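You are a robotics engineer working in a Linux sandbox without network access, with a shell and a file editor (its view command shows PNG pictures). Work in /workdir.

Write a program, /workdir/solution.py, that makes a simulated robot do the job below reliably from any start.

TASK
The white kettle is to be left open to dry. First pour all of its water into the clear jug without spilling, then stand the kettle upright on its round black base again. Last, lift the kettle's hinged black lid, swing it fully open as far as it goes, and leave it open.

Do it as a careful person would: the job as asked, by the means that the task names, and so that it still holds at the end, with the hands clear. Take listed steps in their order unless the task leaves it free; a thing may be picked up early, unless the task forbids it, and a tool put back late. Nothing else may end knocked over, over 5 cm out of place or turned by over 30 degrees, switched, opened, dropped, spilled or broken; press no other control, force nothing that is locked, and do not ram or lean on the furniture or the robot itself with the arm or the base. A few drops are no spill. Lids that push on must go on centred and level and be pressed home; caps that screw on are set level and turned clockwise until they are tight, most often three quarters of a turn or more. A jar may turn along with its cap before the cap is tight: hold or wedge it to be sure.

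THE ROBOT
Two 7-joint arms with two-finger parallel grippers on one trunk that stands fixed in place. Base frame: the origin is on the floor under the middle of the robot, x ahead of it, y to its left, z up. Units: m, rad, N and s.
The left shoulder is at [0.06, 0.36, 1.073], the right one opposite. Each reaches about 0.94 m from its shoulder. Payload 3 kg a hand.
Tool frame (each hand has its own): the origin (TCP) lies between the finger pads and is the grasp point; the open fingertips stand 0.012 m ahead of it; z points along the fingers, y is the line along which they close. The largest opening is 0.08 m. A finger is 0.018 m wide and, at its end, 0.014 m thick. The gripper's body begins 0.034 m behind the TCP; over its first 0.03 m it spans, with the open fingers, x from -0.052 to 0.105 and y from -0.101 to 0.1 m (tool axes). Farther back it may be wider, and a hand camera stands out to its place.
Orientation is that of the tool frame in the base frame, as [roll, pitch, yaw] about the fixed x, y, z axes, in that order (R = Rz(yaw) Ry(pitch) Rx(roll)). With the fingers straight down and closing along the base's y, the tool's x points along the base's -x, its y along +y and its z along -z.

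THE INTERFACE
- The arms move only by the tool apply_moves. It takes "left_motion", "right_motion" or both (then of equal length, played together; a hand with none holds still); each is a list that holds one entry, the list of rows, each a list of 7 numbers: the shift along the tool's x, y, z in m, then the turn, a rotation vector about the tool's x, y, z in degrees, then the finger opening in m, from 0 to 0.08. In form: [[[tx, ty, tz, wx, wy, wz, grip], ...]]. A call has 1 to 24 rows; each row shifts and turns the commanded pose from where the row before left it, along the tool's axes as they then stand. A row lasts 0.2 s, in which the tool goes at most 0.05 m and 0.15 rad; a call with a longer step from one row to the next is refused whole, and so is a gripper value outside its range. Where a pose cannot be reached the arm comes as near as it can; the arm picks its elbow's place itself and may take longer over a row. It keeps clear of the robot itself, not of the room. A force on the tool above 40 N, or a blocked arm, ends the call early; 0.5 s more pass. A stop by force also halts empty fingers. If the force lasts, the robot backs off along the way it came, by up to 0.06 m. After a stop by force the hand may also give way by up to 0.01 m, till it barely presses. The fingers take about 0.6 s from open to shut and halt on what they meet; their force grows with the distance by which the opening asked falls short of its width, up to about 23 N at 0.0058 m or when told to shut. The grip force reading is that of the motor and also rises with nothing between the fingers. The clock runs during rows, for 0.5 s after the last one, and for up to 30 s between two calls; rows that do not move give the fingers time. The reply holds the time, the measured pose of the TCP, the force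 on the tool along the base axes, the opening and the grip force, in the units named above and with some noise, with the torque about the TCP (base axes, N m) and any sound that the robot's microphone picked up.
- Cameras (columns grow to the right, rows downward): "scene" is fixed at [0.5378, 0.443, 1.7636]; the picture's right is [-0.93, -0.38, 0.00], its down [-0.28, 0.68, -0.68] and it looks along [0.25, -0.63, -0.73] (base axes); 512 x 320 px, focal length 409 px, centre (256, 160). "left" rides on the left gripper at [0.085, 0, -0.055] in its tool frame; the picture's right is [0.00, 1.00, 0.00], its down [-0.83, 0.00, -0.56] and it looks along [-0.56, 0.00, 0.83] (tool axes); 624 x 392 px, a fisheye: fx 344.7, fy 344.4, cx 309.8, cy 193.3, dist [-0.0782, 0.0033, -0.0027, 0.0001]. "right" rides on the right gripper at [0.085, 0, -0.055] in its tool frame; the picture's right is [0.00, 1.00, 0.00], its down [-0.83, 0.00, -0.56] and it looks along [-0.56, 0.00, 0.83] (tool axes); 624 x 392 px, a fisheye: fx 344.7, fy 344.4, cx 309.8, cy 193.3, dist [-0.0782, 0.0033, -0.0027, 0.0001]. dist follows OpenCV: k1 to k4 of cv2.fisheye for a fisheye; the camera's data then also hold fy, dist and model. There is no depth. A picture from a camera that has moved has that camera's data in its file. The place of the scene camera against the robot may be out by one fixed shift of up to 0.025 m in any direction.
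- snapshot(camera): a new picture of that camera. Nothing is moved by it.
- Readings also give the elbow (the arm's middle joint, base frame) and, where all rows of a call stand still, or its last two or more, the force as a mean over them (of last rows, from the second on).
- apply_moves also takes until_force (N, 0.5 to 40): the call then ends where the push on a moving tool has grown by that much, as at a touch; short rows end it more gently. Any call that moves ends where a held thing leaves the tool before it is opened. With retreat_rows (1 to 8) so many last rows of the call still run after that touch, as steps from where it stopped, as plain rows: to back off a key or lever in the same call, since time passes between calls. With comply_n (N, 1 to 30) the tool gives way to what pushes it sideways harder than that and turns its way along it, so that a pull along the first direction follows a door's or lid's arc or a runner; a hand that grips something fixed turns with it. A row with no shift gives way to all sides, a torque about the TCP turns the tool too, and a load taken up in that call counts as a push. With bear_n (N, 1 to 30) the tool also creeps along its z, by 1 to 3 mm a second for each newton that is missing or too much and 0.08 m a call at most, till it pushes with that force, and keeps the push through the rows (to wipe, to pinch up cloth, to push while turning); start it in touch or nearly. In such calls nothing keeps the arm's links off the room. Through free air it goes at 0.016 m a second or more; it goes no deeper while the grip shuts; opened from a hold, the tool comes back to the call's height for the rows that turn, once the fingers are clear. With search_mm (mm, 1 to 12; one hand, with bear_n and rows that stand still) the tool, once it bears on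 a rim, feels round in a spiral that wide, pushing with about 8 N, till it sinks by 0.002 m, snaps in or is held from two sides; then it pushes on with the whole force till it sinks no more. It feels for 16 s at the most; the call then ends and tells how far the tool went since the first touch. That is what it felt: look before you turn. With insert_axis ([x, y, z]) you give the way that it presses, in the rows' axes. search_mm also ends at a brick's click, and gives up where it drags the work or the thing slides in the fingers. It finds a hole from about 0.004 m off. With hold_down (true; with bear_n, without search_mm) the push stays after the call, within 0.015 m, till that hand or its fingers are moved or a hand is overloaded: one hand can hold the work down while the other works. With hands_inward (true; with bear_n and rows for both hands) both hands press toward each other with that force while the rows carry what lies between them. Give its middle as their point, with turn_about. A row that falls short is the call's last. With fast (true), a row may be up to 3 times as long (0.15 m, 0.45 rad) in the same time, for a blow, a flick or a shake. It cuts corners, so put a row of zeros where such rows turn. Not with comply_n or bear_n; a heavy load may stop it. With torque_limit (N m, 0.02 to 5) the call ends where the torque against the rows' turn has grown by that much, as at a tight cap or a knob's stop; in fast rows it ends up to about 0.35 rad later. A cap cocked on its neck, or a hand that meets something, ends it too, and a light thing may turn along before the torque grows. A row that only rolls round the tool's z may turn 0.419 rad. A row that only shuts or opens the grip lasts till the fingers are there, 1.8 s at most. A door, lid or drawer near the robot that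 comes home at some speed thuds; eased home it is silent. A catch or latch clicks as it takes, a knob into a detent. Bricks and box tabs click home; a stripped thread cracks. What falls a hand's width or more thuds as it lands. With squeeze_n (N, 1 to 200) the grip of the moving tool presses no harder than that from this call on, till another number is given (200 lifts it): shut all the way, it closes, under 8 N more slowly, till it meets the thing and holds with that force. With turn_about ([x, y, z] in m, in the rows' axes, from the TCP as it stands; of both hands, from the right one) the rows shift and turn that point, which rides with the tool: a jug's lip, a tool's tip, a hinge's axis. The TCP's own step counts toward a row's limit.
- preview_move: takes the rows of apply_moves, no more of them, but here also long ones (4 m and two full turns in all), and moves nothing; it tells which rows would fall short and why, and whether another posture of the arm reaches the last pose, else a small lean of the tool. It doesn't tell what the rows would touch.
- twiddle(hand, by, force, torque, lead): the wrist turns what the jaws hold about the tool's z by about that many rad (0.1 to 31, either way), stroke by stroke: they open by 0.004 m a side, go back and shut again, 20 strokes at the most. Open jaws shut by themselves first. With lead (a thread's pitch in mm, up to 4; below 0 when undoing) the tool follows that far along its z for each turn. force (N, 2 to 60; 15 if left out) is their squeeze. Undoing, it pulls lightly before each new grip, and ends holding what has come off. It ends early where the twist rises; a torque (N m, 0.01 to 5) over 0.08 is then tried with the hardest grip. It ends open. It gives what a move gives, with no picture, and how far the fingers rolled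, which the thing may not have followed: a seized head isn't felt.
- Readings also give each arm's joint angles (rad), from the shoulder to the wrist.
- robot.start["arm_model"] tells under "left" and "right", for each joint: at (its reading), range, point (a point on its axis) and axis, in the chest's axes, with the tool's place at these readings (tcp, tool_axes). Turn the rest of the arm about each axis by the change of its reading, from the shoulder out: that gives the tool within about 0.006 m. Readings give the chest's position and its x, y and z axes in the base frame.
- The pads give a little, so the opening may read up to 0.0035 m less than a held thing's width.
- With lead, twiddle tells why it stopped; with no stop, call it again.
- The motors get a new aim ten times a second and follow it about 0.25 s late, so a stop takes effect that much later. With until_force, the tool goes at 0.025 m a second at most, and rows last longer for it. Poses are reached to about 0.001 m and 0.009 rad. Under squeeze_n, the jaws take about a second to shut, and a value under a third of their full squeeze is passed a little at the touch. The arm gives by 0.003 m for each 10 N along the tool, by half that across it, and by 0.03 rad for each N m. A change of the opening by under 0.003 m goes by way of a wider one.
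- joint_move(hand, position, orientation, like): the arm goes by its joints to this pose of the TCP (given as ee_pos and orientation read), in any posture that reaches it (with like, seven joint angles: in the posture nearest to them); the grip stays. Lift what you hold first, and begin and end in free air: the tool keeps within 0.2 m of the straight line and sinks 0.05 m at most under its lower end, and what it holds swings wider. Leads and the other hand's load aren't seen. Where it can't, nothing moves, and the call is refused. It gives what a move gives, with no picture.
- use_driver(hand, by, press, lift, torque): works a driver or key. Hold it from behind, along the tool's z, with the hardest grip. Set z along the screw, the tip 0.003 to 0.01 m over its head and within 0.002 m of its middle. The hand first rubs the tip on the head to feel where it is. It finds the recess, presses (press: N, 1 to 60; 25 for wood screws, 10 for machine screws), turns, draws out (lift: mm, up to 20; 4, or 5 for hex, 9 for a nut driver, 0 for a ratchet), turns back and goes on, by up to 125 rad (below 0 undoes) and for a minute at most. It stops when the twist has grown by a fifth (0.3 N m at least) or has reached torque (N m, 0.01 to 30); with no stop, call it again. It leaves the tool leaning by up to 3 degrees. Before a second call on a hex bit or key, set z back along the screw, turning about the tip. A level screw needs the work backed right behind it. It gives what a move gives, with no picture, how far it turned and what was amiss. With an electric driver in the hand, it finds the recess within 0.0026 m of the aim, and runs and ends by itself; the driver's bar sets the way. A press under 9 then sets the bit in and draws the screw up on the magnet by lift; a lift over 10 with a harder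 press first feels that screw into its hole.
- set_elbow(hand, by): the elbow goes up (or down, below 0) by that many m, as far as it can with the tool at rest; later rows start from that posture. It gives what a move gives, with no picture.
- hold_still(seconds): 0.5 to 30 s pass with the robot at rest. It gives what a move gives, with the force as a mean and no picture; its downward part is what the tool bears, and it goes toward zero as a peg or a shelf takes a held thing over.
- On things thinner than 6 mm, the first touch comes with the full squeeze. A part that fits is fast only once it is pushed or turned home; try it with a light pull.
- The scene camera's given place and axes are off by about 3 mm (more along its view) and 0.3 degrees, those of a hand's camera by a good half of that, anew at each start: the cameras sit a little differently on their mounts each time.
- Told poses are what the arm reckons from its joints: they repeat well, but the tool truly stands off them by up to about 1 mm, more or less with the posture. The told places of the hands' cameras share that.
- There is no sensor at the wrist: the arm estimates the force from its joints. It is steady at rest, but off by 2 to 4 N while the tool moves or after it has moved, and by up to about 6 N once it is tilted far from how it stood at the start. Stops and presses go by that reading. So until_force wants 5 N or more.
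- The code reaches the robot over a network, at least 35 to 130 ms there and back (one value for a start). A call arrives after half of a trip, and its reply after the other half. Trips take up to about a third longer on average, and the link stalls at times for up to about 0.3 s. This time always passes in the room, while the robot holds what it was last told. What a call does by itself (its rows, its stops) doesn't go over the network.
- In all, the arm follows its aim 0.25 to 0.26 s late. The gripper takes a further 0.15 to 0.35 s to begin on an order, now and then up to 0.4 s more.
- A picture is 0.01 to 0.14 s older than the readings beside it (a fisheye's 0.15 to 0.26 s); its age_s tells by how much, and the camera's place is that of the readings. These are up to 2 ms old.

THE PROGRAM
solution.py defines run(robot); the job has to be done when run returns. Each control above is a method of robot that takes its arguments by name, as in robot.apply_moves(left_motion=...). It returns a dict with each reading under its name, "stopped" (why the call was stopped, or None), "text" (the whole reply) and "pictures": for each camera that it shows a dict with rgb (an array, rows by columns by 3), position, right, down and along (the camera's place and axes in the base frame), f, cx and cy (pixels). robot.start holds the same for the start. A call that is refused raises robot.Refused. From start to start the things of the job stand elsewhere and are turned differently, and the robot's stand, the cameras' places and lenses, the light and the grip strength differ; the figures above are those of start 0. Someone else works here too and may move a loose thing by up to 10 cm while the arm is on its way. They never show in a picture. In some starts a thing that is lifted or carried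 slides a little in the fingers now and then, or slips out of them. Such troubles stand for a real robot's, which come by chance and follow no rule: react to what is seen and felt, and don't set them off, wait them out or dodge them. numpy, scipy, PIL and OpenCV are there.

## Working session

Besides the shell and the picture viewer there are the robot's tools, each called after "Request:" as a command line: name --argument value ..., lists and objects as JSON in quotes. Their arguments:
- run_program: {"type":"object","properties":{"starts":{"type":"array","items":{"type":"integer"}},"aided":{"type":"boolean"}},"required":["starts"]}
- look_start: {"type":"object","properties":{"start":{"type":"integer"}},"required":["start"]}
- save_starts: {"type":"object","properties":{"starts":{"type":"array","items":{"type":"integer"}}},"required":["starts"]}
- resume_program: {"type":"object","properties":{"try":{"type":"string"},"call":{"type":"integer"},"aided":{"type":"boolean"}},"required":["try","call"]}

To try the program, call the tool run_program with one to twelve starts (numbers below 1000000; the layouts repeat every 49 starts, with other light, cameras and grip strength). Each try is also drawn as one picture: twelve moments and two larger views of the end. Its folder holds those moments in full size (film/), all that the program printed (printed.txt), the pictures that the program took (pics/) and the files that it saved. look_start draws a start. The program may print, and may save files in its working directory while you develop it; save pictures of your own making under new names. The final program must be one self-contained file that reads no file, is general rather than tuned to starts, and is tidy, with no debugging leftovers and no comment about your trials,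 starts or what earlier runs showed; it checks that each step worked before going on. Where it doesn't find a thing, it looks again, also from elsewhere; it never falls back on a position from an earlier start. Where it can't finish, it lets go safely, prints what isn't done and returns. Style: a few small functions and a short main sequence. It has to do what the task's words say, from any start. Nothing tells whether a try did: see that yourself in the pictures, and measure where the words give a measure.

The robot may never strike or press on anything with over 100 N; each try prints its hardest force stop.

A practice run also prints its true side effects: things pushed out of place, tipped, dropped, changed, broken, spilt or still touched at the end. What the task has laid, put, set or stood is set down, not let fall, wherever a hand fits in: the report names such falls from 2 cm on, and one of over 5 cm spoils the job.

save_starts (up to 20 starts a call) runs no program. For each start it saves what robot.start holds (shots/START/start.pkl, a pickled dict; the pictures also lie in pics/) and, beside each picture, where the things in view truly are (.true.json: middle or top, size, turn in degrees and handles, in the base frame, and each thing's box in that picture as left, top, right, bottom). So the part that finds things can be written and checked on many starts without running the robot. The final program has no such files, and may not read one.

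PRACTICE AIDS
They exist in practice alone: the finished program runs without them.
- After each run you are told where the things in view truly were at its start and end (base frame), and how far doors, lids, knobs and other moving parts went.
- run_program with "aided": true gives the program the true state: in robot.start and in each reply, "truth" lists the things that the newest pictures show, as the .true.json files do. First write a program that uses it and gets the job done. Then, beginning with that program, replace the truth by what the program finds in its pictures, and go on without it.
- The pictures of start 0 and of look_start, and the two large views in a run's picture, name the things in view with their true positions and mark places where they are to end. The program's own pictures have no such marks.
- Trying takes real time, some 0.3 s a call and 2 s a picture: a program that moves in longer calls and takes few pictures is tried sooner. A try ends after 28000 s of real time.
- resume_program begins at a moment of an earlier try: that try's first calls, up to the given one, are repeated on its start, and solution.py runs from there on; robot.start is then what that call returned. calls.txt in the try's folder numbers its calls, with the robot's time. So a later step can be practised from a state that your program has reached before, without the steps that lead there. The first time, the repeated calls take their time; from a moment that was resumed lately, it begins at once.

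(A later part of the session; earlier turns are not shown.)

```bash
cd /workdir && ls -la . fin dev && cat fin/p1.py
```

```text
.:
total 132
drwxr-xr-x  8 agent agent  4096 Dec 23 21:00 .
drwxr-xr-x 22 root  root   4096 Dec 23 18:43 ..
-rw-r--r--  1 agent agent   831 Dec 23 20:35 an.py
-rw-r--r--  1 agent agent  5863 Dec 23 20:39 cal.py
-rw-r--r--  1 agent agent  3871 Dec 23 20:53 cal2.py
-rw-r--r--  1 agent agent  1711 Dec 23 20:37 data.py
drwxr-xr-x  2 agent agent  4096 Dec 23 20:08 dev
drwxr-xr-x  2 agent agent  4096 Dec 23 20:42 fin
-rw-r--r--  1 agent agent  2096 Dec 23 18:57 geo.py
-rw-r--r--  1 agent agent  1672 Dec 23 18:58 kin.py
-rw-r--r--  1 agent agent   852 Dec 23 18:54 mont.py
drwxr-xr-x  2 agent agent  4096 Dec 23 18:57 pics
-rw-r--r--  1 agent agent  1280 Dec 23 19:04 reach.py
-rw-r--r--  1 agent agent  1079 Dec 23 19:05 reach2.py
-rw-r--r--  1 agent agent   833 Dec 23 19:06 reach3.py
drwxr-xr-x 23 agent agent  4096 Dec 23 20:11 runs
-rw-r--r--  1 agent agent   741 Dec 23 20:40 shape.pkl
drwxr-xr-x 51 agent agent  4096 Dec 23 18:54 shots
-rw-r--r--  1 agent agent 12140 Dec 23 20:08 solution.py
drwxr-xr-x  3 agent agent  4096 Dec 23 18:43 start0
-rw-r--r--  1 agent agent   675 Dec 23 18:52 summ.py
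-rw-r--r--  1 agent agent  1391 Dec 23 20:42 tj.py
-rw-r--r--  1 agent agent  1844 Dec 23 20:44 tj2.py
-rw-r--r--  1 agent agent  1237 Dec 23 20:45 tj3.py
-rw-r--r--  1 agent agent  2521 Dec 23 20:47 tk.py
-rw-r--r--  1 agent agent  2761 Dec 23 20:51 tk2.py
-rw-r--r--  1 agent agent   968 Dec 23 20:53 tk3.py
-rw-r--r--  1 agent agent  1355 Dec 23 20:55 tk4.py
-rw-r--r--  1 agent agent  1964 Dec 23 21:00 tk5.py
-rw-r--r--  1 agent agent   506 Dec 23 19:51 vw.py

dev:
total 60
drwxr-xr-x 2 agent agent 4096 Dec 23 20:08 .
drwxr-xr-x 8 agent agent 4096 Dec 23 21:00 ..
-rw-r--r-- 1 agent agent 7508 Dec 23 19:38 a1.py
-rw-r--r-- 1 agent agent 7940 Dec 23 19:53 a2.py
-rw-r--r-- 1 agent agent 8204 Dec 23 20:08 a3.py
-rw-r--r-- 1 agent agent 1325 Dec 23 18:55 e1.py
-rw-r--r-- 1 agent agent 1092 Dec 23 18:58 e2.py
-rw-r--r-- 1 agent agent 1762 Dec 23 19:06 e3.py
-rw-r--r-- 1 agent agent 1380 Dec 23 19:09 e4.py
-rw-r--r-- 1 agent agent 2331 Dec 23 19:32 e5.py
-rw-r--r-- 1 agent agent 3936 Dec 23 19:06 lib.py

fin:
total 24
drwxr-xr-x 2 agent agent  4096 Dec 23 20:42 .
drwxr-xr-x 8 agent agent  4096 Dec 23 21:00 ..
-rw-r--r-- 1 agent agent  2935 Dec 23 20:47 p1.py
-rw-r--r-- 1 agent agent 11003 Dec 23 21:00 p2.py
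import cv2
import numpy as np
from scipy.interpolate import CubicSpline
from scipy.ndimage import map_coordinates
from scipy.spatial.transform import Rotation

inv = np.linalg.inv
X, Y, Z = np.eye(3)


def unit(v):
    return v / (np.linalg.norm(v, axis=-1, keepdims=True) + 1e-12)


def dot(a, b):
    return (a * b).sum(-1)


def pose(place=(0, 0, 0), axes=np.eye(3)):
    m = np.eye(4)
    m[:3, :3], m[:3, 3] = axes, place
    return m


def turn(axis, degrees):
    return pose(axes=Rotation.from_rotvec(axis * np.radians(degrees)).as_matrix())


def frame(z, x_hint):
    z = unit(np.array(z, float))
    x = unit(x_hint - z * dot(x_hint, z))
    return np.column_stack([x, np.cross(z, x), z])


def twist(m):
    """Shift and rotation vector of a pose."""
    return np.r_[m[:3, 3], Rotation.from_matrix(m[:3, :3]).as_rotvec()]


def untwist(v):
    return pose(v[:3], Rotation.from_rotvec(v[3:6]).as_matrix())


def blend(a, b, t):
    return a @ untwist(t * twist(inv(a) @ b))


def apply(m, points):
    return points @ m[:3, :3].T + m[:3, 3]


def heading(m):
    return np.degrees(np.arctan2(-m[0, 1], m[1, 1]))


def tilt(m):
    return np.degrees(np.arccos(np.clip(m[2, 2], -1, 1)))


def stand(place, towards, tipped=0):
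    return pose(place) @ turn(Z, towards) @ turn(Y, tipped)


class Picture:
    """A camera's picture as log brightness and as tint, to be read at points of the room."""

    def __init__(self, data):
        self.data, self.f = data, data["f"]
        self.eye = np.array(data["position"], float)
        self.axes = np.array([data["right"], data["down"], data["along"]], float)
        rgb = np.float32(data["rgb"]) + 8
        self.light = np.log(cv2.GaussianBlur(rgb.mean(2), (0, 0), 0.7))
        self.redness = cv2.GaussianBlur(np.log(rgb[..., 0] / rgb[..., 1:].mean(2)), (0, 0), 1.5)

    def pixels(self, points):
        x, y, z = np.moveaxis((points - self.eye) @ self.axes.T, -1, 0)
        if self.data.get("model") == "fisheye":
            r = np.hypot(x, y) + 1e-9
            a = np.minimum(np.arctan2(r, z), 1.4)
            scale = a * np.polyval([*self.data["dist"][::-1], 1], a * a) / r
        else:
            scale = 1 / np.maximum(z, 1e-3)
        return (self.data["cx"] + self.f * x * scale,
                self.data["cy"] + self.data.get("fy", self.f) * y * scale)

    def read(self, layer, points):
        """The layer's values at these points; NaN outside the picture."""
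        u, v = self.pixels(points)
        return map_coordinates(layer, [v, u], order=1, cval=np.nan)

    def rise(self, layer, rows, places, start, end, full):
        """For an outline put at each of the places: by how much, as a share of 'full', the layer
        rises across it on average."""
        a, b = (self.read(layer, rows[:, :3] + s * rows[:, 3:] + places[:, None]) for s in (start, end))
        return np.nan_to_num(np.clip((b - a) / full, -1, 1)).sum(1) / max(1, len(rows))
```

```bash
cd /workdir && cat fin/p2.py
```

```text
# The things' shapes. The kettle's frame has its origin on the counter under the seated kettle,
# x towards the spout and z up; the jug's frame has its origin under the middle of the jug.
LIP = np.array([0.076, 0, 0.209])
HINGE = np.array([-0.062, 0, 0.215])
KNOB = np.array([0.013, 0, 0.238])
TOP_BAR = np.array([-0.088, 0, 0.1945])
HANDLE = CubicSpline(np.linspace(0, 1, 11), 1e-3 * np.array([
    [-67.6, 0, 193.6], [-85.5, 0, 195.1], [-101.4, 0, 194.2], [-113.6, 0, 186.3],
    [-120.5, 0, 172.4], [-122.8, 0, 145.5], [-124.6, 0, 114.3], [-125.7, 0, 86.1],
    [-119.9, 0, 70.4], [-108.7, 0, 61.4], [-87.4, 0, 54.4]]))
JUG_RIM = 0.209
JUG_FLOOR = 0.0175
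CIRCLE = np.array([[np.cos(a), np.sin(a), 0] for a in np.linspace(0, 2 * np.pi, 48, endpoint=False)])


# An outline, as seen from an eye, is a list of rows: a point, and the way from dark to light there.
def ring(eye, radius, height, side=0, way=1):
    """A level circle: all of it, its near side (1) or its far side (-1); light outside for way 1."""
    points = radius * CIRCLE + height * Z
    view = unit(eye - points)
    out = unit(np.cross(np.cross(Z, CIRCLE), view))
    if side:
        out *= np.sign(out[:, 2:]) * way
        return np.c_[points, out][side * dot(CIRCLE, view) > 0.1]
    return np.c_[points, out * np.sign(dot(out, CIRCLE))[:, None] * way]


def lens(eye, middle, radius, half_height):
    """A flattened ball."""
    size = np.array([radius, radius, half_height])
    e = (eye - middle) / size
    u = unit(np.cross(e, Z + 0.01 * X))
    round_it = CIRCLE[:, :1] * u + CIRCLE[:, 1:2] * unit(np.cross(e, u))
    p = e / dot(e, e) + np.sqrt(1 - 1 / dot(e, e)) * round_it
    return np.c_[middle + size * p, unit(p / size)]


def unhidden(eye, *parts):
    """The rows of the kettle's outline that neither its body nor its handle hides."""
    rows = np.vstack(parts)
    p, d = rows[:, :3], eye - rows[:, :3]
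    ends = np.sort((np.array([0.016, 0.21]) - p[:, 2:]) / (d[:, 2:] + 1e-9))
    t = np.clip(-dot(p[:, :2], d[:, :2]) / dot(d[:, :2], d[:, :2]), *ends.T)
    q = p + t[:, None] * d
    in_body = np.hypot(q[:, 0], q[:, 1]) < np.interp(q[:, 2], [0.016, 0.21], [0.077, 0.059])
    to_handle = np.cross(unit(d)[:, None], HANDLE(np.linspace(0, 1, 41)) - eye)
    on_handle = np.linalg.norm(to_handle, axis=2).min(1) < 0.0098
    return rows[~(in_body & (t > 0) & (t < 1) | on_handle)]


def handle_outline(eye):
    t = np.linspace(0, 1, 41)
    middle, radius = HANDLE(t), np.interp(t, [0.3, 0.75], [0.0114, 0.0105])[:, None]
    out = unit(np.cross(HANDLE(t, 1), eye - middle))
    return np.vstack([np.c_[middle + radius * n, n] for n in (out, -out)])


def lid_outline(eye):
    """The lid without its hinge and its straight front, and the top of its knob."""
    lid, knob = lens(eye, 0.2142 * Z, 0.0593, 0.008), lens(eye, KNOB, 0.0114, 0.004)[::4]
    return np.vstack([lid[(lid[:, 0] > -0.053) & (lid[:, 0] < 0.04)], knob[knob[:, 5] > -0.5]])


def band_top(eye):
    return ring(eye, 0.0786, 0.0323, 1, 1)


def base_outline(eye):
    return np.vstack([ring(eye, 0.0898, 0.0015, 1, -1), ring(eye, 0.0898, 0.022, -1, 1)])


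def round_outline(eye):
    """The black parts of the seated kettle that look alike however it is turned."""
    return unhidden(eye, lens(eye, 0.2142 * Z, 0.0593, 0.008), band_top(eye), base_outline(eye))[::2]


def body_outline(eye):
    return unhidden(eye, handle_outline(eye), band_top(eye))


def standing_outline(eye):
    return unhidden(eye, handle_outline(eye), lid_outline(eye), band_top(eye))


def lifted_outline(eye):
    return unhidden(eye, handle_outline(eye), band_top(eye), ring(eye, 0.0766, 0.0171, 1, -1))


def grid(x, y, z, step):
    """Shifts of up to x, y and z either way."""
    axes = [np.arange(-round(r / step), round(r / step) + 1) * step for r in (x, y, z)]
    return np.stack(np.meshgrid(*axes), -1).reshape(-1, 3)


def search(pictures, outline, guesses, shifts, gap):
    """The pose, among the guesses under the shifts, whose outline best parts black from light."""
    best, best_score = None, -np.inf
    for guess in guesses:
        score = 0
        for picture in pictures:
            rows = outline(apply(inv(guess), picture.eye))
            rows = np.c_[apply(guess, rows[:, :3]), rows[:, 3:] @ guess[:3, :3].T]
            score = score + picture.rise(picture.light, rows, shifts, -gap, gap, 0.6)
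        if score.max() > best_score:
            best, best_score = pose(shifts[score.argmax()]) @ guess, score.max()
    return best


def edges(picture, where, rows, reach):
    """How far off each row the nearest strong edge lies, in steps of about a pixel; whether there is
    one; the length of a step; whether the row is in the picture."""
    step = np.maximum(np.linalg.norm(apply(where, rows[:, :3]) - picture.eye, axis=1) / picture.f, 0.0007)
    s = np.arange(-reach - 1.5, reach + 1.6, 0.5)
    points = rows[:, None, :3] + (step[:, None] * s)[..., None] * rows[:, None, 3:]
    light = picture.read(picture.light, apply(where, points))
    strong = np.nan_to_num(light[:, 6:] - light[:, :-6]) > 0.25
    slope = np.nan_to_num(np.exp(light[:, 4:-2]) - np.exp(light[:, 2:-4])) * strong
    slope = np.maximum(slope, 0) * np.exp(-0.5 * (s[3:-3] / reach) ** 2)
    peak = slope.argmax(1)
    near = slope * (np.abs(np.arange(slope.shape[1]) - peak[:, None]) <= 2)
    found = (slope.max(1) > 0) & (peak > 0) & (peak < slope.shape[1] - 1)
    return near @ s[3:-3] / (near.sum(1) + 1e-9), found, step, np.isfinite(light[:, len(s) // 2])


def refine(picture, outline, where, expected, spread, about=np.zeros(3)):
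    """Pull a pose onto the picture's edges. 'spread' tells how far it may shift and turn, round the
    point 'about', from what is expected. Gives the pose and the share of its outline on an edge."""
    pivot, stiff = pose(about), np.diag(1 / np.square(spread))
    for reach in (9, 7, 5, 4, 3, 3):
        rows = outline(apply(inv(where), picture.eye))
        off, found, step, _ = edges(picture, where, rows, reach)
        slope = np.c_[rows[:, 3:], np.cross(rows[:, :3] - about, rows[:, 3:])] / step[:, None]
        so_far, move = twist(inv(expected @ pivot) @ where @ pivot), np.zeros(6)
        for _ in range(5):
            weighted = slope.T * 0.3 * found / (1 + (2 * (off - slope @ move) / reach) ** 2) ** 2
            move = np.linalg.solve(weighted @ slope + stiff, weighted @ off - stiff @ so_far)
        where = where @ pivot @ untwist(move) @ inv(pivot)
    off, found, _, in_view = edges(picture, where, outline(apply(inv(where), picture.eye)), 3)
    return where, np.sum(found & (np.abs(off) < 1.5)) / max(in_view.sum(), 0.6 * len(off), 1)


def best_fit(picture, outline, guesses, spread, least, expected=None, about=np.zeros(3)):
    """The best of the refined guesses; None if less than 'least' of its outline lies on edges."""
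    fits = [refine(picture, outline, g, g if expected is None else expected, spread, about)
            for g in guesses]
    where, share = max(fits, key=lambda fit: fit[1])
    return where if share >= least else None


def kettle_anywhere(pictures):
    """A rough pose of the kettle on its base, from pictures taken at different places."""
    anchors = [pose((x, y, 0.8)) for x in (0.6, 0.87) for y in (-0.54, -0.27, 0, 0.27, 0.54)]
    rough = search(pictures, round_outline, anchors, grid(0.135, 0.135, 0.12, 0.015), 0.009)
    rough = search(pictures, round_outline, [rough], grid(0.02, 0.02, 0.02, 0.005), 0.005)
    turned = [rough @ turn(Z, a) for a in range(0, 360, 5)]
    return search(pictures, standing_outline, turned, grid(0.005, 0.005, 0.005, 0.005), 0.005)


def standing_kettle(picture, guess, outline=standing_outline):
    """The upright kettle, up to 0.13 m from the guess."""
    turned = [guess @ turn(Z, a) for a in range(-40, 41, 8)]
    far = search([picture], outline, turned, grid(0.13, 0.13, 0.024, 0.008), 0.006)
    return best_fit(picture, outline, [guess, far], (0.02, 0.02, 0.01, 0.02, 0.02, 0.3), 0.6)


def kettle_still_there(picture, kettle):
    """The kettle as a hand sees it just before it grips."""
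    return best_fit(picture, standing_outline, [kettle], (0.006, 0.006, 0.003, 0.003, 0.003, 0.02), 0.55)


def held_kettle(picture, expected, outline):
    """The kettle in the hand, where it can swing and slide a little at its top bar."""
    bar = pose(TOP_BAR)
    swung = [expected @ bar @ turn(Y, a) @ turn(X, b) @ inv(bar)
             for a in np.arange(-24, 25, 1.5) for b in range(-9, 10, 3)]
    far = search([picture], outline, swung, grid(0.008, 0.008, 0.004, 0.004), 0.004)
    spread = (0.005, 0.003, 0.002, 0.06, 0.2, 0.05)
    return best_fit(picture, outline, [expected, far], spread, 0.55, expected, TOP_BAR)


def base_near(picture, guess, outline=base_outline):
    """The base's place on the counter, up to 0.13 m from the guess."""
    far = search([picture], outline, [pose(guess)], grid(0.13, 0.13, 0, 0.004), 0.004)
    found = best_fit(picture, outline, [pose(guess), far], (0.02, 0.02, BZ, 1e-3, 1e-3, 1e-3), 0.6)
    return None if found is None else found[:3, 3]
BZ=0.001


def hinged(angle):
    return pose(HINGE) @ turn(Y, -angle) @ pose(-HINGE)


def lid_angle(picture, kettle):
    """How many degrees the lid stands open."""
    kettle = standing_kettle(picture, kettle, body_outline)
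    if kettle is None:
        return None
    lids = [kettle @ hinged(a) for a in range(0, 95)]
    return tilt(inv(kettle) @ search([picture], lid_outline, lids, np.zeros((1, 3)), 0.003))


def jug_score(picture, middle, shifts, level):
    """How well the jug shows at each place: the edges of its foot and of its floor or water, which
    is bluish, and its rim, which is a thin dark line."""
    eye, places = picture.eye - middle, middle + shifts
    disc, rim = ring(eye, 0.0545, level), ring(eye, 0.049, JUG_RIM)
    lines = np.vstack([disc, ring(eye, 0.056, 0.001, 1, -1)])
    signs = [picture.rise(picture.light, lines, places, -0.0025, 0.0025, 0.1),
             picture.rise(picture.redness, disc[::2], places, -0.008, 0.012, 0.04),
             sum(picture.rise(picture.light, rim, places, 0, s, 0.1) for s in (-0.004, 0.004)) / 2]
    return np.cbrt(np.prod(np.maximum(signs, 0.03), axis=0))


def jug_near(picture, guess, reach=(0.13, 0.13), level=JUG_FLOOR):
    """The jug's place within reach (along x, along y) of the guess."""
    for shifts in (grid(*reach, 0, 0.003), grid(0.003, 0.003, 0, 0.001)):
        score = jug_score(picture, guess, shifts, level)
        guess = guess + shifts[score.argmax()]
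    return guess if score.max() > 0.41 else None


def water_level(picture, jug):
    """The height of the bluish disc in the jug."""
    levels = np.arange(0.008, 0.12, 0.001)
    disc = ring(picture.eye - jug, 0.055, 0.03)
    places = jug + (levels[:, None] - 0.03) * Z
    score = (picture.rise(picture.light, disc, places, -0.002, 0.002, 0.15)
             + picture.rise(picture.redness, disc, places, -0.004, 0.004, 0.04))
    return levels[score.argmax()]
```

```bash
cd /workdir && cat dev/lib.py; echo ------------; cat dev/a3.py
```

```text
import numpy as np, pickle
from scipy.spatial.transform import Rotation as Rot

def unit(v):
    v=np.asarray(v,float); return v/np.linalg.norm(v)
def frame(z,xh):
    z=unit(z); x=np.asarray(xh,float); x=unit(x-z*(x@z)); return np.column_stack([x,np.cross(z,x),z])
def rot(axis,deg): return Rot.from_rotvec(unit(axis)*np.radians(deg)).as_matrix()
CAM_P=np.array([0.085,0,-0.055]); CAM_R=np.column_stack([[0,1,0],unit([-0.8275,0,-0.5615]),unit([-0.5615,0,0.8275])])
def view_pose(eye,target,xh):
    a=unit(np.asarray(target,float)-eye); d=-np.asarray(xh,float); d=unit(d-a*(d@a))
    R=np.column_stack([np.cross(d,a),d,a])@CAM_R.T
    return np.asarray(eye,float)-R@CAM_P,R
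class Bot:
    def __init__(s,robot):
        s.r=robot; s.last=robot.start; s.grip={h:0.08 if robot.start[h+'_gripper_width']>0.07 else 0.0 for h in('left','right')}; s.n=0; s.log=[]
    def pose(s,h):
        return np.array(s.last[h+'_ee_pos']),Rot.from_euler('xyz',s.last[h+'_orientation']).as_matrix()
    def show(s,h,tag=''):
        L=s.last
        print(tag,'t',L['time'],'p',L[h+'_ee_pos'],'o',L[h+'_orientation'],'F',L[h+'_wrist_force'],'T',L[h+'_wrist_torque'],'w',L[h+'_gripper_width'],L[h+'_finger_force'],'q',L[h+'_joint angles'],'stop',L['stopped'])
    def rows(s,h,poses,step=0.04,turn=0.13):
        p,R=s.pose(h); out=[]
        for p1,R1 in poses:
            rv=Rot.from_matrix(R.T@R1).as_rotvec()
            n=max(1,int(np.ceil(max(np.linalg.norm(p1-p)/step,np.linalg.norm(rv)/turn))))
            dR=Rot.from_rotvec(rv/n).as_matrix(); d=(p1-p)/n
            for i in range(n):
                out.append([*map(float,R.T@d),*map(float,np.degrees(rv/n)),s.grip[h]]); R=R@dR
            p=np.array(p1,float)
        return out
    def play(s,h,rows,**kw):
        for i in range(0,len(rows),24):
            s.last=s.r.apply_moves(**{h+'_motion':[rows[i:i+24]]},**kw)
            if s.last['stopped']: print('STOP',s.last['stopped']); break
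        return s.last
    def go(s,h,p,R=None,step=0.04,turn=0.13,**kw):
        if R is None: R=s.pose(h)[1]
        s.play(h,s.rows(h,[(np.array(p,float),R)],step,turn),**kw)
        p1,R1=s.pose(h); e=np.linalg.norm(p1-p); a=np.degrees(Rot.from_matrix(R1.T@R).magnitude())
        if e>0.003 or a>1.5: print('  off by',np.round(p1-p,4),round(a,1))
        return s.last
    def fingers(s,h,w,n=1,**kw):
        s.grip[h]=w; return s.play(h,[[0,0,0,0,0,0,w]]*n,**kw)
    def snap(s,cam,name=None):
        r=s.r.snapshot(camera=cam); P=r['pictures'][cam]
        rec=dict(P); rec['truth']=r.get('truth'); rec['read']={k:v for k,v in s.last.items() if k not in('pictures','arm_model','truth')}
        pickle.dump(rec,open(f'v_{name or s.n}.pkl','wb')); s.n+=1
        return P
def truth(r,name):
    for t in r['truth']:
        if t['name']==name: return t
def kpose(tr):
    """True kettle frame (origin on the axis, 16 mm under its foot; x to the spout) from the aid."""
    T={t['name']:t for t in tr}; k=T['kettle']
    M=[[-0.0315,0,0.114],[-0.125,0,0.129]]; W=[k['centre'],k['handles'][0]]
    if 'kettle lid' in T:
        l=T['kettle lid']; M+=[[-0.062,0,0.215],[-0.062,-0.1,0.215]]; W+=[l['pivot'],np.array(l['pivot'])+0.1*np.array(l['axis'])]
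    else: return None
    M=np.array(M);W=np.array(W); R=Rot.align_vectors(W-W.mean(0),M-M.mean(0))[0].as_matrix()
    return W.mean(0)-R@M.mean(0),R
def ktell(robot,b,h,cam,tag='',name=None):
    P=b.snap(cam,name) if name else None
    tr=pickle.load(open(f'v_{name}.pkl','rb'))['truth'] if name else robot.snapshot(camera=cam)['truth']
    try: o,R=kpose(tr)
    except Exception: print(tag,'no truth'); return None
    p,Rt=b.pose(h); L=b.last
    print(tag,'K',np.round(o,4),'ypr',np.round(Rot.from_matrix(R).as_euler('ZYX',degrees=True),1),'tcp in K',np.round(R.T@(p-o),4),'F',L[h+'_wrist_force'],'T',L[h+'_wrist_torque'],'w',L[h+'_gripper_width'],L[h+'_finger_force'],[t['now'] for t in tr if t['name']=='kettle lid'])
    return o,R
------------
Z=np.array([0,0,1.]); LIP=np.array([0.076,0,0.209]); HINGE=np.array([-0.062,0,0.215]); KNOB=np.array([0.013,0,0.238])
def T(p,R):
    M=np.eye(4); M[:3,:3]=R; M[:3,3]=p; return M
def sh(*v): return T(np.array(v,float).ravel(),np.eye(3))
def tn(ax,d): return T([0,0,0],rot(ax,d))
inv=np.linalg.inv
def blend(A,B,t):
    return T(A[:3,3]+t*(B[:3,3]-A[:3,3]),A[:3,:3]@Rot.from_rotvec(t*Rot.from_matrix(A[:3,:3].T@B[:3,:3]).as_rotvec()).as_matrix())
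def heading(M): return np.degrees(np.arctan2(-M[0,1],M[1,1]))
def tilt(M): return np.degrees(np.arccos(np.clip(M[2,2],-1,1)))
class B(Bot):
    def H(s,h): return T(*s.pose(h))
    def follow(s,h,path,step=0.035,turn=0.11,**kw):
        ts=np.linspace(0,1,21); P=[path(t) for t in ts]
        n=sum(max(np.linalg.norm(b[:3,3]-a[:3,3])/step,Rot.from_matrix(a[:3,:3].T@b[:3,:3]).magnitude()/turn) for a,b in zip(P,P[1:]))
        calls=max(1,int(np.ceil(n/19))); n=min(24,int(np.ceil(n/calls*1.25))+1)
        e=np.minimum(np.minimum(np.arange(1,n+1),np.arange(n,0,-1)),max(1,n/5)); e=np.cumsum(e)/e.sum()
        for c in range(calls):
            A=s.H(h); err=inv(path(c/calls))@A; rows=[]
            for t in e:
                N=path((c+t)/calls)@blend(err,np.eye(4),t); D=inv(A)@N; A=N
                rows.append([*map(float,D[:3,3]),*map(float,np.degrees(Rot.from_matrix(D[:3,:3]).as_rotvec())),s.grip[h]])
            s.last=s.r.apply_moves(**{h+'_motion':[rows]},**kw)
            if s.last['stopped']: print('STOP',s.last['stopped']); return False
        D=inv(path(1))@s.H(h); d=np.linalg.norm(D[:3,3]); a=np.degrees(Rot.from_matrix(D[:3,:3]).magnitude())
        if d>0.004 or a>2: print('  off',h,round(d,4),round(a,1),s.last[h+'_joint angles'],s.last['text'][:200].split('time')[0])
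        return True
    def to(s,h,G,**kw):
        A=s.H(h); return s.follow(h,lambda t:blend(A,G,t),**kw)
    def see(s,cams,name):
        tr={}
        for c in cams:
            s.snap(c,f'{s.n:02d}{name}_{c}'); rec=pickle.load(open(f'v_{s.n-1:02d}{name}_{c}.pkl','rb'))
            for t in rec['truth']: tr[t['name']]=t
        s.tr=tr
        if 'water jug' in tr:
            j=tr['water jug']; a=np.radians(j['yaw']); J=np.array([j['centre'][0]-0.0245*np.cos(a),j['centre'][1]-0.0245*np.sin(a),1.009])
            if hasattr(s,'J') and np.linalg.norm(J-s.J)>0.003: print('!!! JUG MOVED',name,np.round(J-s.J,3))
            s.J=J
        r=kpose(list(tr.values())) if 'kettle' in tr else None
        if r is None: print('no truth',name); return None
        K=T(*r); L=s.last; G=inv(K)@s.H('left')
        print(name,'t',L['time'],'K',np.round(K[:3,3],4),'head %.1f tilt %.1f'%(heading(K),tilt(K)),'lid',tr['kettle lid']['now'],end=' ')
        if s.grip['left']==0: print('tcp',np.round(1e3*G[:3,3]),'rel',np.round(Rot.from_matrix(BAR[:3,:3]@G[:3,:3].T).as_euler('ZYX',degrees=True),1),'lip',np.round(1e3*(K[:3,:3]@LIP+K[:3,3]-s.J)),'Fz',L['left_wrist_force'][2],'w',L['left_gripper_width'],L['left_finger_force'],np.round(L['left_joint angles'],1),end='')
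        print()
        return K
_R=rot([0,1,0],5)@frame([np.cos(np.radians(80)),-np.sin(np.radians(80)),0],[-1,0,0]); BAR=T(np.array([-0.088,0,0.1945])+0.002*_R[:,2],_R)
POST=T([-0.1245,0,0.125],rot(Z,-25)@frame([np.cos(.45),0,-np.sin(.45)],[0,0,-1]))
def look(b,h,eye,target):
    d=np.array(target)-eye; b.to(h,T(*view_pose(np.array(eye),target,[-d[0],-d[1],-0.3])))
def stand(p,s,th=0): return sh(p)@tn(Z,s)@tn([0,1,0],th)
def lip_at(p,s,th): return stand(p,s,th)@sh(-LIP)
def run(robot):
    import sys; out=sys.stdout; sys.stdout=open('log.txt','w'); pickle.dump(robot.start,open('start.pkl','wb'))
    try: run1(robot)
    finally:
        sys.stdout.close(); sys.stdout=out
        print(''.join(l[:150] for l in open('log.txt') if '!!!' in l or ' off ' in l or ('STOP' in l and 'as much as' not in l))[:500])
def run1(robot):
    b=B(robot); K=T(*kpose(robot.start['truth'])); k=K[:3,3]
    look(b,'left',k+[-0.14,0.30,0.48],k+[0.08,0.30,0.18]); b.see(['left'],'jug')
    look(b,'right',k+[-0.18,-0.22,0.34],k+[0,-0.02,0.12]); K=b.see(['right'],'kettle')
    b.grip['right']=0.065
    for i in range(3):
        b.to('right',K@POST@sh(0,0,-0.09)); K1=b.see(['right'],'post')
        moved=np.linalg.norm((K1-K)[:3,3])>0.01; K=K1
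        if not moved: break
        print('!!! KETTLE MOVED')
    b.to('right',K@POST,step=0.015); b.see(['right'],'atpost'); b.fingers('right',0.0)
    s0=57; turn=s0-heading(K); b.follow('right',lambda t:K@tn(Z,t*turn)@POST,turn=0.04)
    b.fingers('right',0.06); b.to('right',b.H('right')@sh(0,0,-0.08)); b.grip['right']=0.08
    k=K[:3,3]; eye=k+[-0.08,-0.36,0.27]
    look(b,'right',eye,k+[0,0,0.13]); K=b.see(['right'],'turned'); base=K[:3,3].copy()
    G=sh(0,0,0.1)@K@BAR@sh(0,0,-0.12)
    b.last=robot.joint_move(hand='left',position=list(G[:3,3]),orientation=list(Rot.from_matrix(G[:3,:3]).as_euler('xyz')),like=[0.7,0.65,0.15,1.5,-2.3,0.7,-2.2])
    b.grip['left']=0.05
    for i in range(3):
        b.to('left',K@BAR@sh(0,0,-0.09)); K1=b.see(['left'],'bar')
        moved=np.linalg.norm((K1-K)[:3,3])>0.01; K=K1
        if not moved: break
        print('!!! KETTLE MOVED')
    b.to('left',K@BAR,step=0.012); b.fingers('left',0.0); b.last=robot.hold_still(seconds=1)
    K=b.see(['left','right'],'grip'); hold=inv(K)@b.H('left')
    def carry(K1,**kw):
        K0=b.H('left')@inv(hold); A=K0@sh(LIP); Bb=K1@sh(LIP)
        return b.follow('left',lambda t:blend(A,Bb,t)@sh(-LIP)@hold,**kw)
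    carry(sh(0,0,0.035)@K,step=0.004); b.last=robot.hold_still(seconds=1); K=b.see(['left','right'],'lift'); hold=inv(K)@b.H('left')
    carry(stand(base+[0,0,0.13],s0),step=0.012); K=b.see(['right'],'up'); hold=inv(K)@b.H('left')
    s=76; d=rot(Z,s)[:,0]; n=rot(Z,s)[:,1]
    carry(stand(base+[-0.03,0.05,0.22],s0+8,10),step=0.012,turn=0.04)
    for i in range(3):
        J0=b.J.copy(); carry(lip_at(b.J-0.04*d+[0,0,0.16],s,45),step=0.012,turn=0.04)
        look(b,'right',b.J+[-0.32,-0.37,0.12],b.J+[0,-0.05,0.045])
        K=b.see(['left','right'],'ready'); hold=inv(K)@b.H('left')
        if np.linalg.norm(b.J-J0)<0.01: break
    def spot(th): return lip_at(b.J-0.018*d+[0,0,0.022+0.05/np.tan(np.radians(min(th,90)))],s,th)
    for th in (60,70,77,84,91,98,105,112):
        carry(spot(th),step=0.012,turn=0.04 if th<=70 else 0.012)
        if th>70: b.last=robot.hold_still(seconds=1)
        K=b.see(['left','right'] if th in(60,77,91,112) else ['right'],'pour%d'%th); hold=inv(K)@b.H('left')
    b.last=robot.hold_still(seconds=3); b.see(['right'],'drained')
    carry(spot(75),turn=0.04,step=0.012); carry(lip_at(b.J-0.04*d+[0,0,0.16],s,45),turn=0.04,step=0.012)
    look(b,'right',eye,k+[0,0,0.13])
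    carry(stand(base+[-0.03,0.05,0.22],s0+8,10),step=0.012,turn=0.04); carry(stand(base+[0,0,0.13],s0),step=0.012,turn=0.04); K=b.see(['left','right'],'back'); hold=inv(K)@b.H('left')
    base=np.array([*b.tr['kettle base']['centre'][:2],0.8])
    for z in (0.04,0.012):
        carry(stand(base+[0,0,z],s0),step=0.008,turn=0.03); K=b.see(['left','right'] if z==0.012 else ['right'],'down'); hold=inv(K)@b.H('left')
    carry(stand(base+[0,0,-0.004],s0),step=0.0015,until_force=6); K=b.see(['right'],'touch')
    b.fingers('left',0.05); b.to('left',b.H('left')@sh(0,0,-0.1),step=0.015); b.to('left',sh(0,0,0.1)@b.H('left')); S=robot.start; b.last=robot.joint_move(hand='left',position=S['left_ee_pos'],orientation=S['left_orientation'],like=S['left_joint angles'])
    K=b.see(['right'],'stood')
    def knob(a): 
        pitch=np.radians(75-50*a/82); p=HINGE+rot([0,1,0],-a)@(KNOB-HINGE)
        return T(p,frame([np.cos(pitch),0,-np.sin(pitch)],[-1,0,-1]))
    b.grip['right']=0.05
    b.to('right',K@knob(0)@sh(0,0,-0.09)); K=b.see(['right'],'knob')
    b.to('right',K@knob(0),step=0.012); b.show('right'); b.fingers('right',0.0,squeeze_n=10); b.show('right'); b.see(['right'],'atknob')
    for a0,a1 in((0,75),(75,86)):
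        b.follow('right',lambda t:K@knob(a0+t*(a1-a0)),step=0.008,turn=0.04); b.show('right'); b.see(['right'],'lid%d'%a1)
    b.fingers('right',0.05); b.to('right',b.H('right')@sh(0,0,-0.08),step=0.015)
    look(b,'right',k+[-0.28,-0.14,0.36],k+[0,0,0.2]); b.last=robot.hold_still(seconds=2); b.see(['right'],'end')
```

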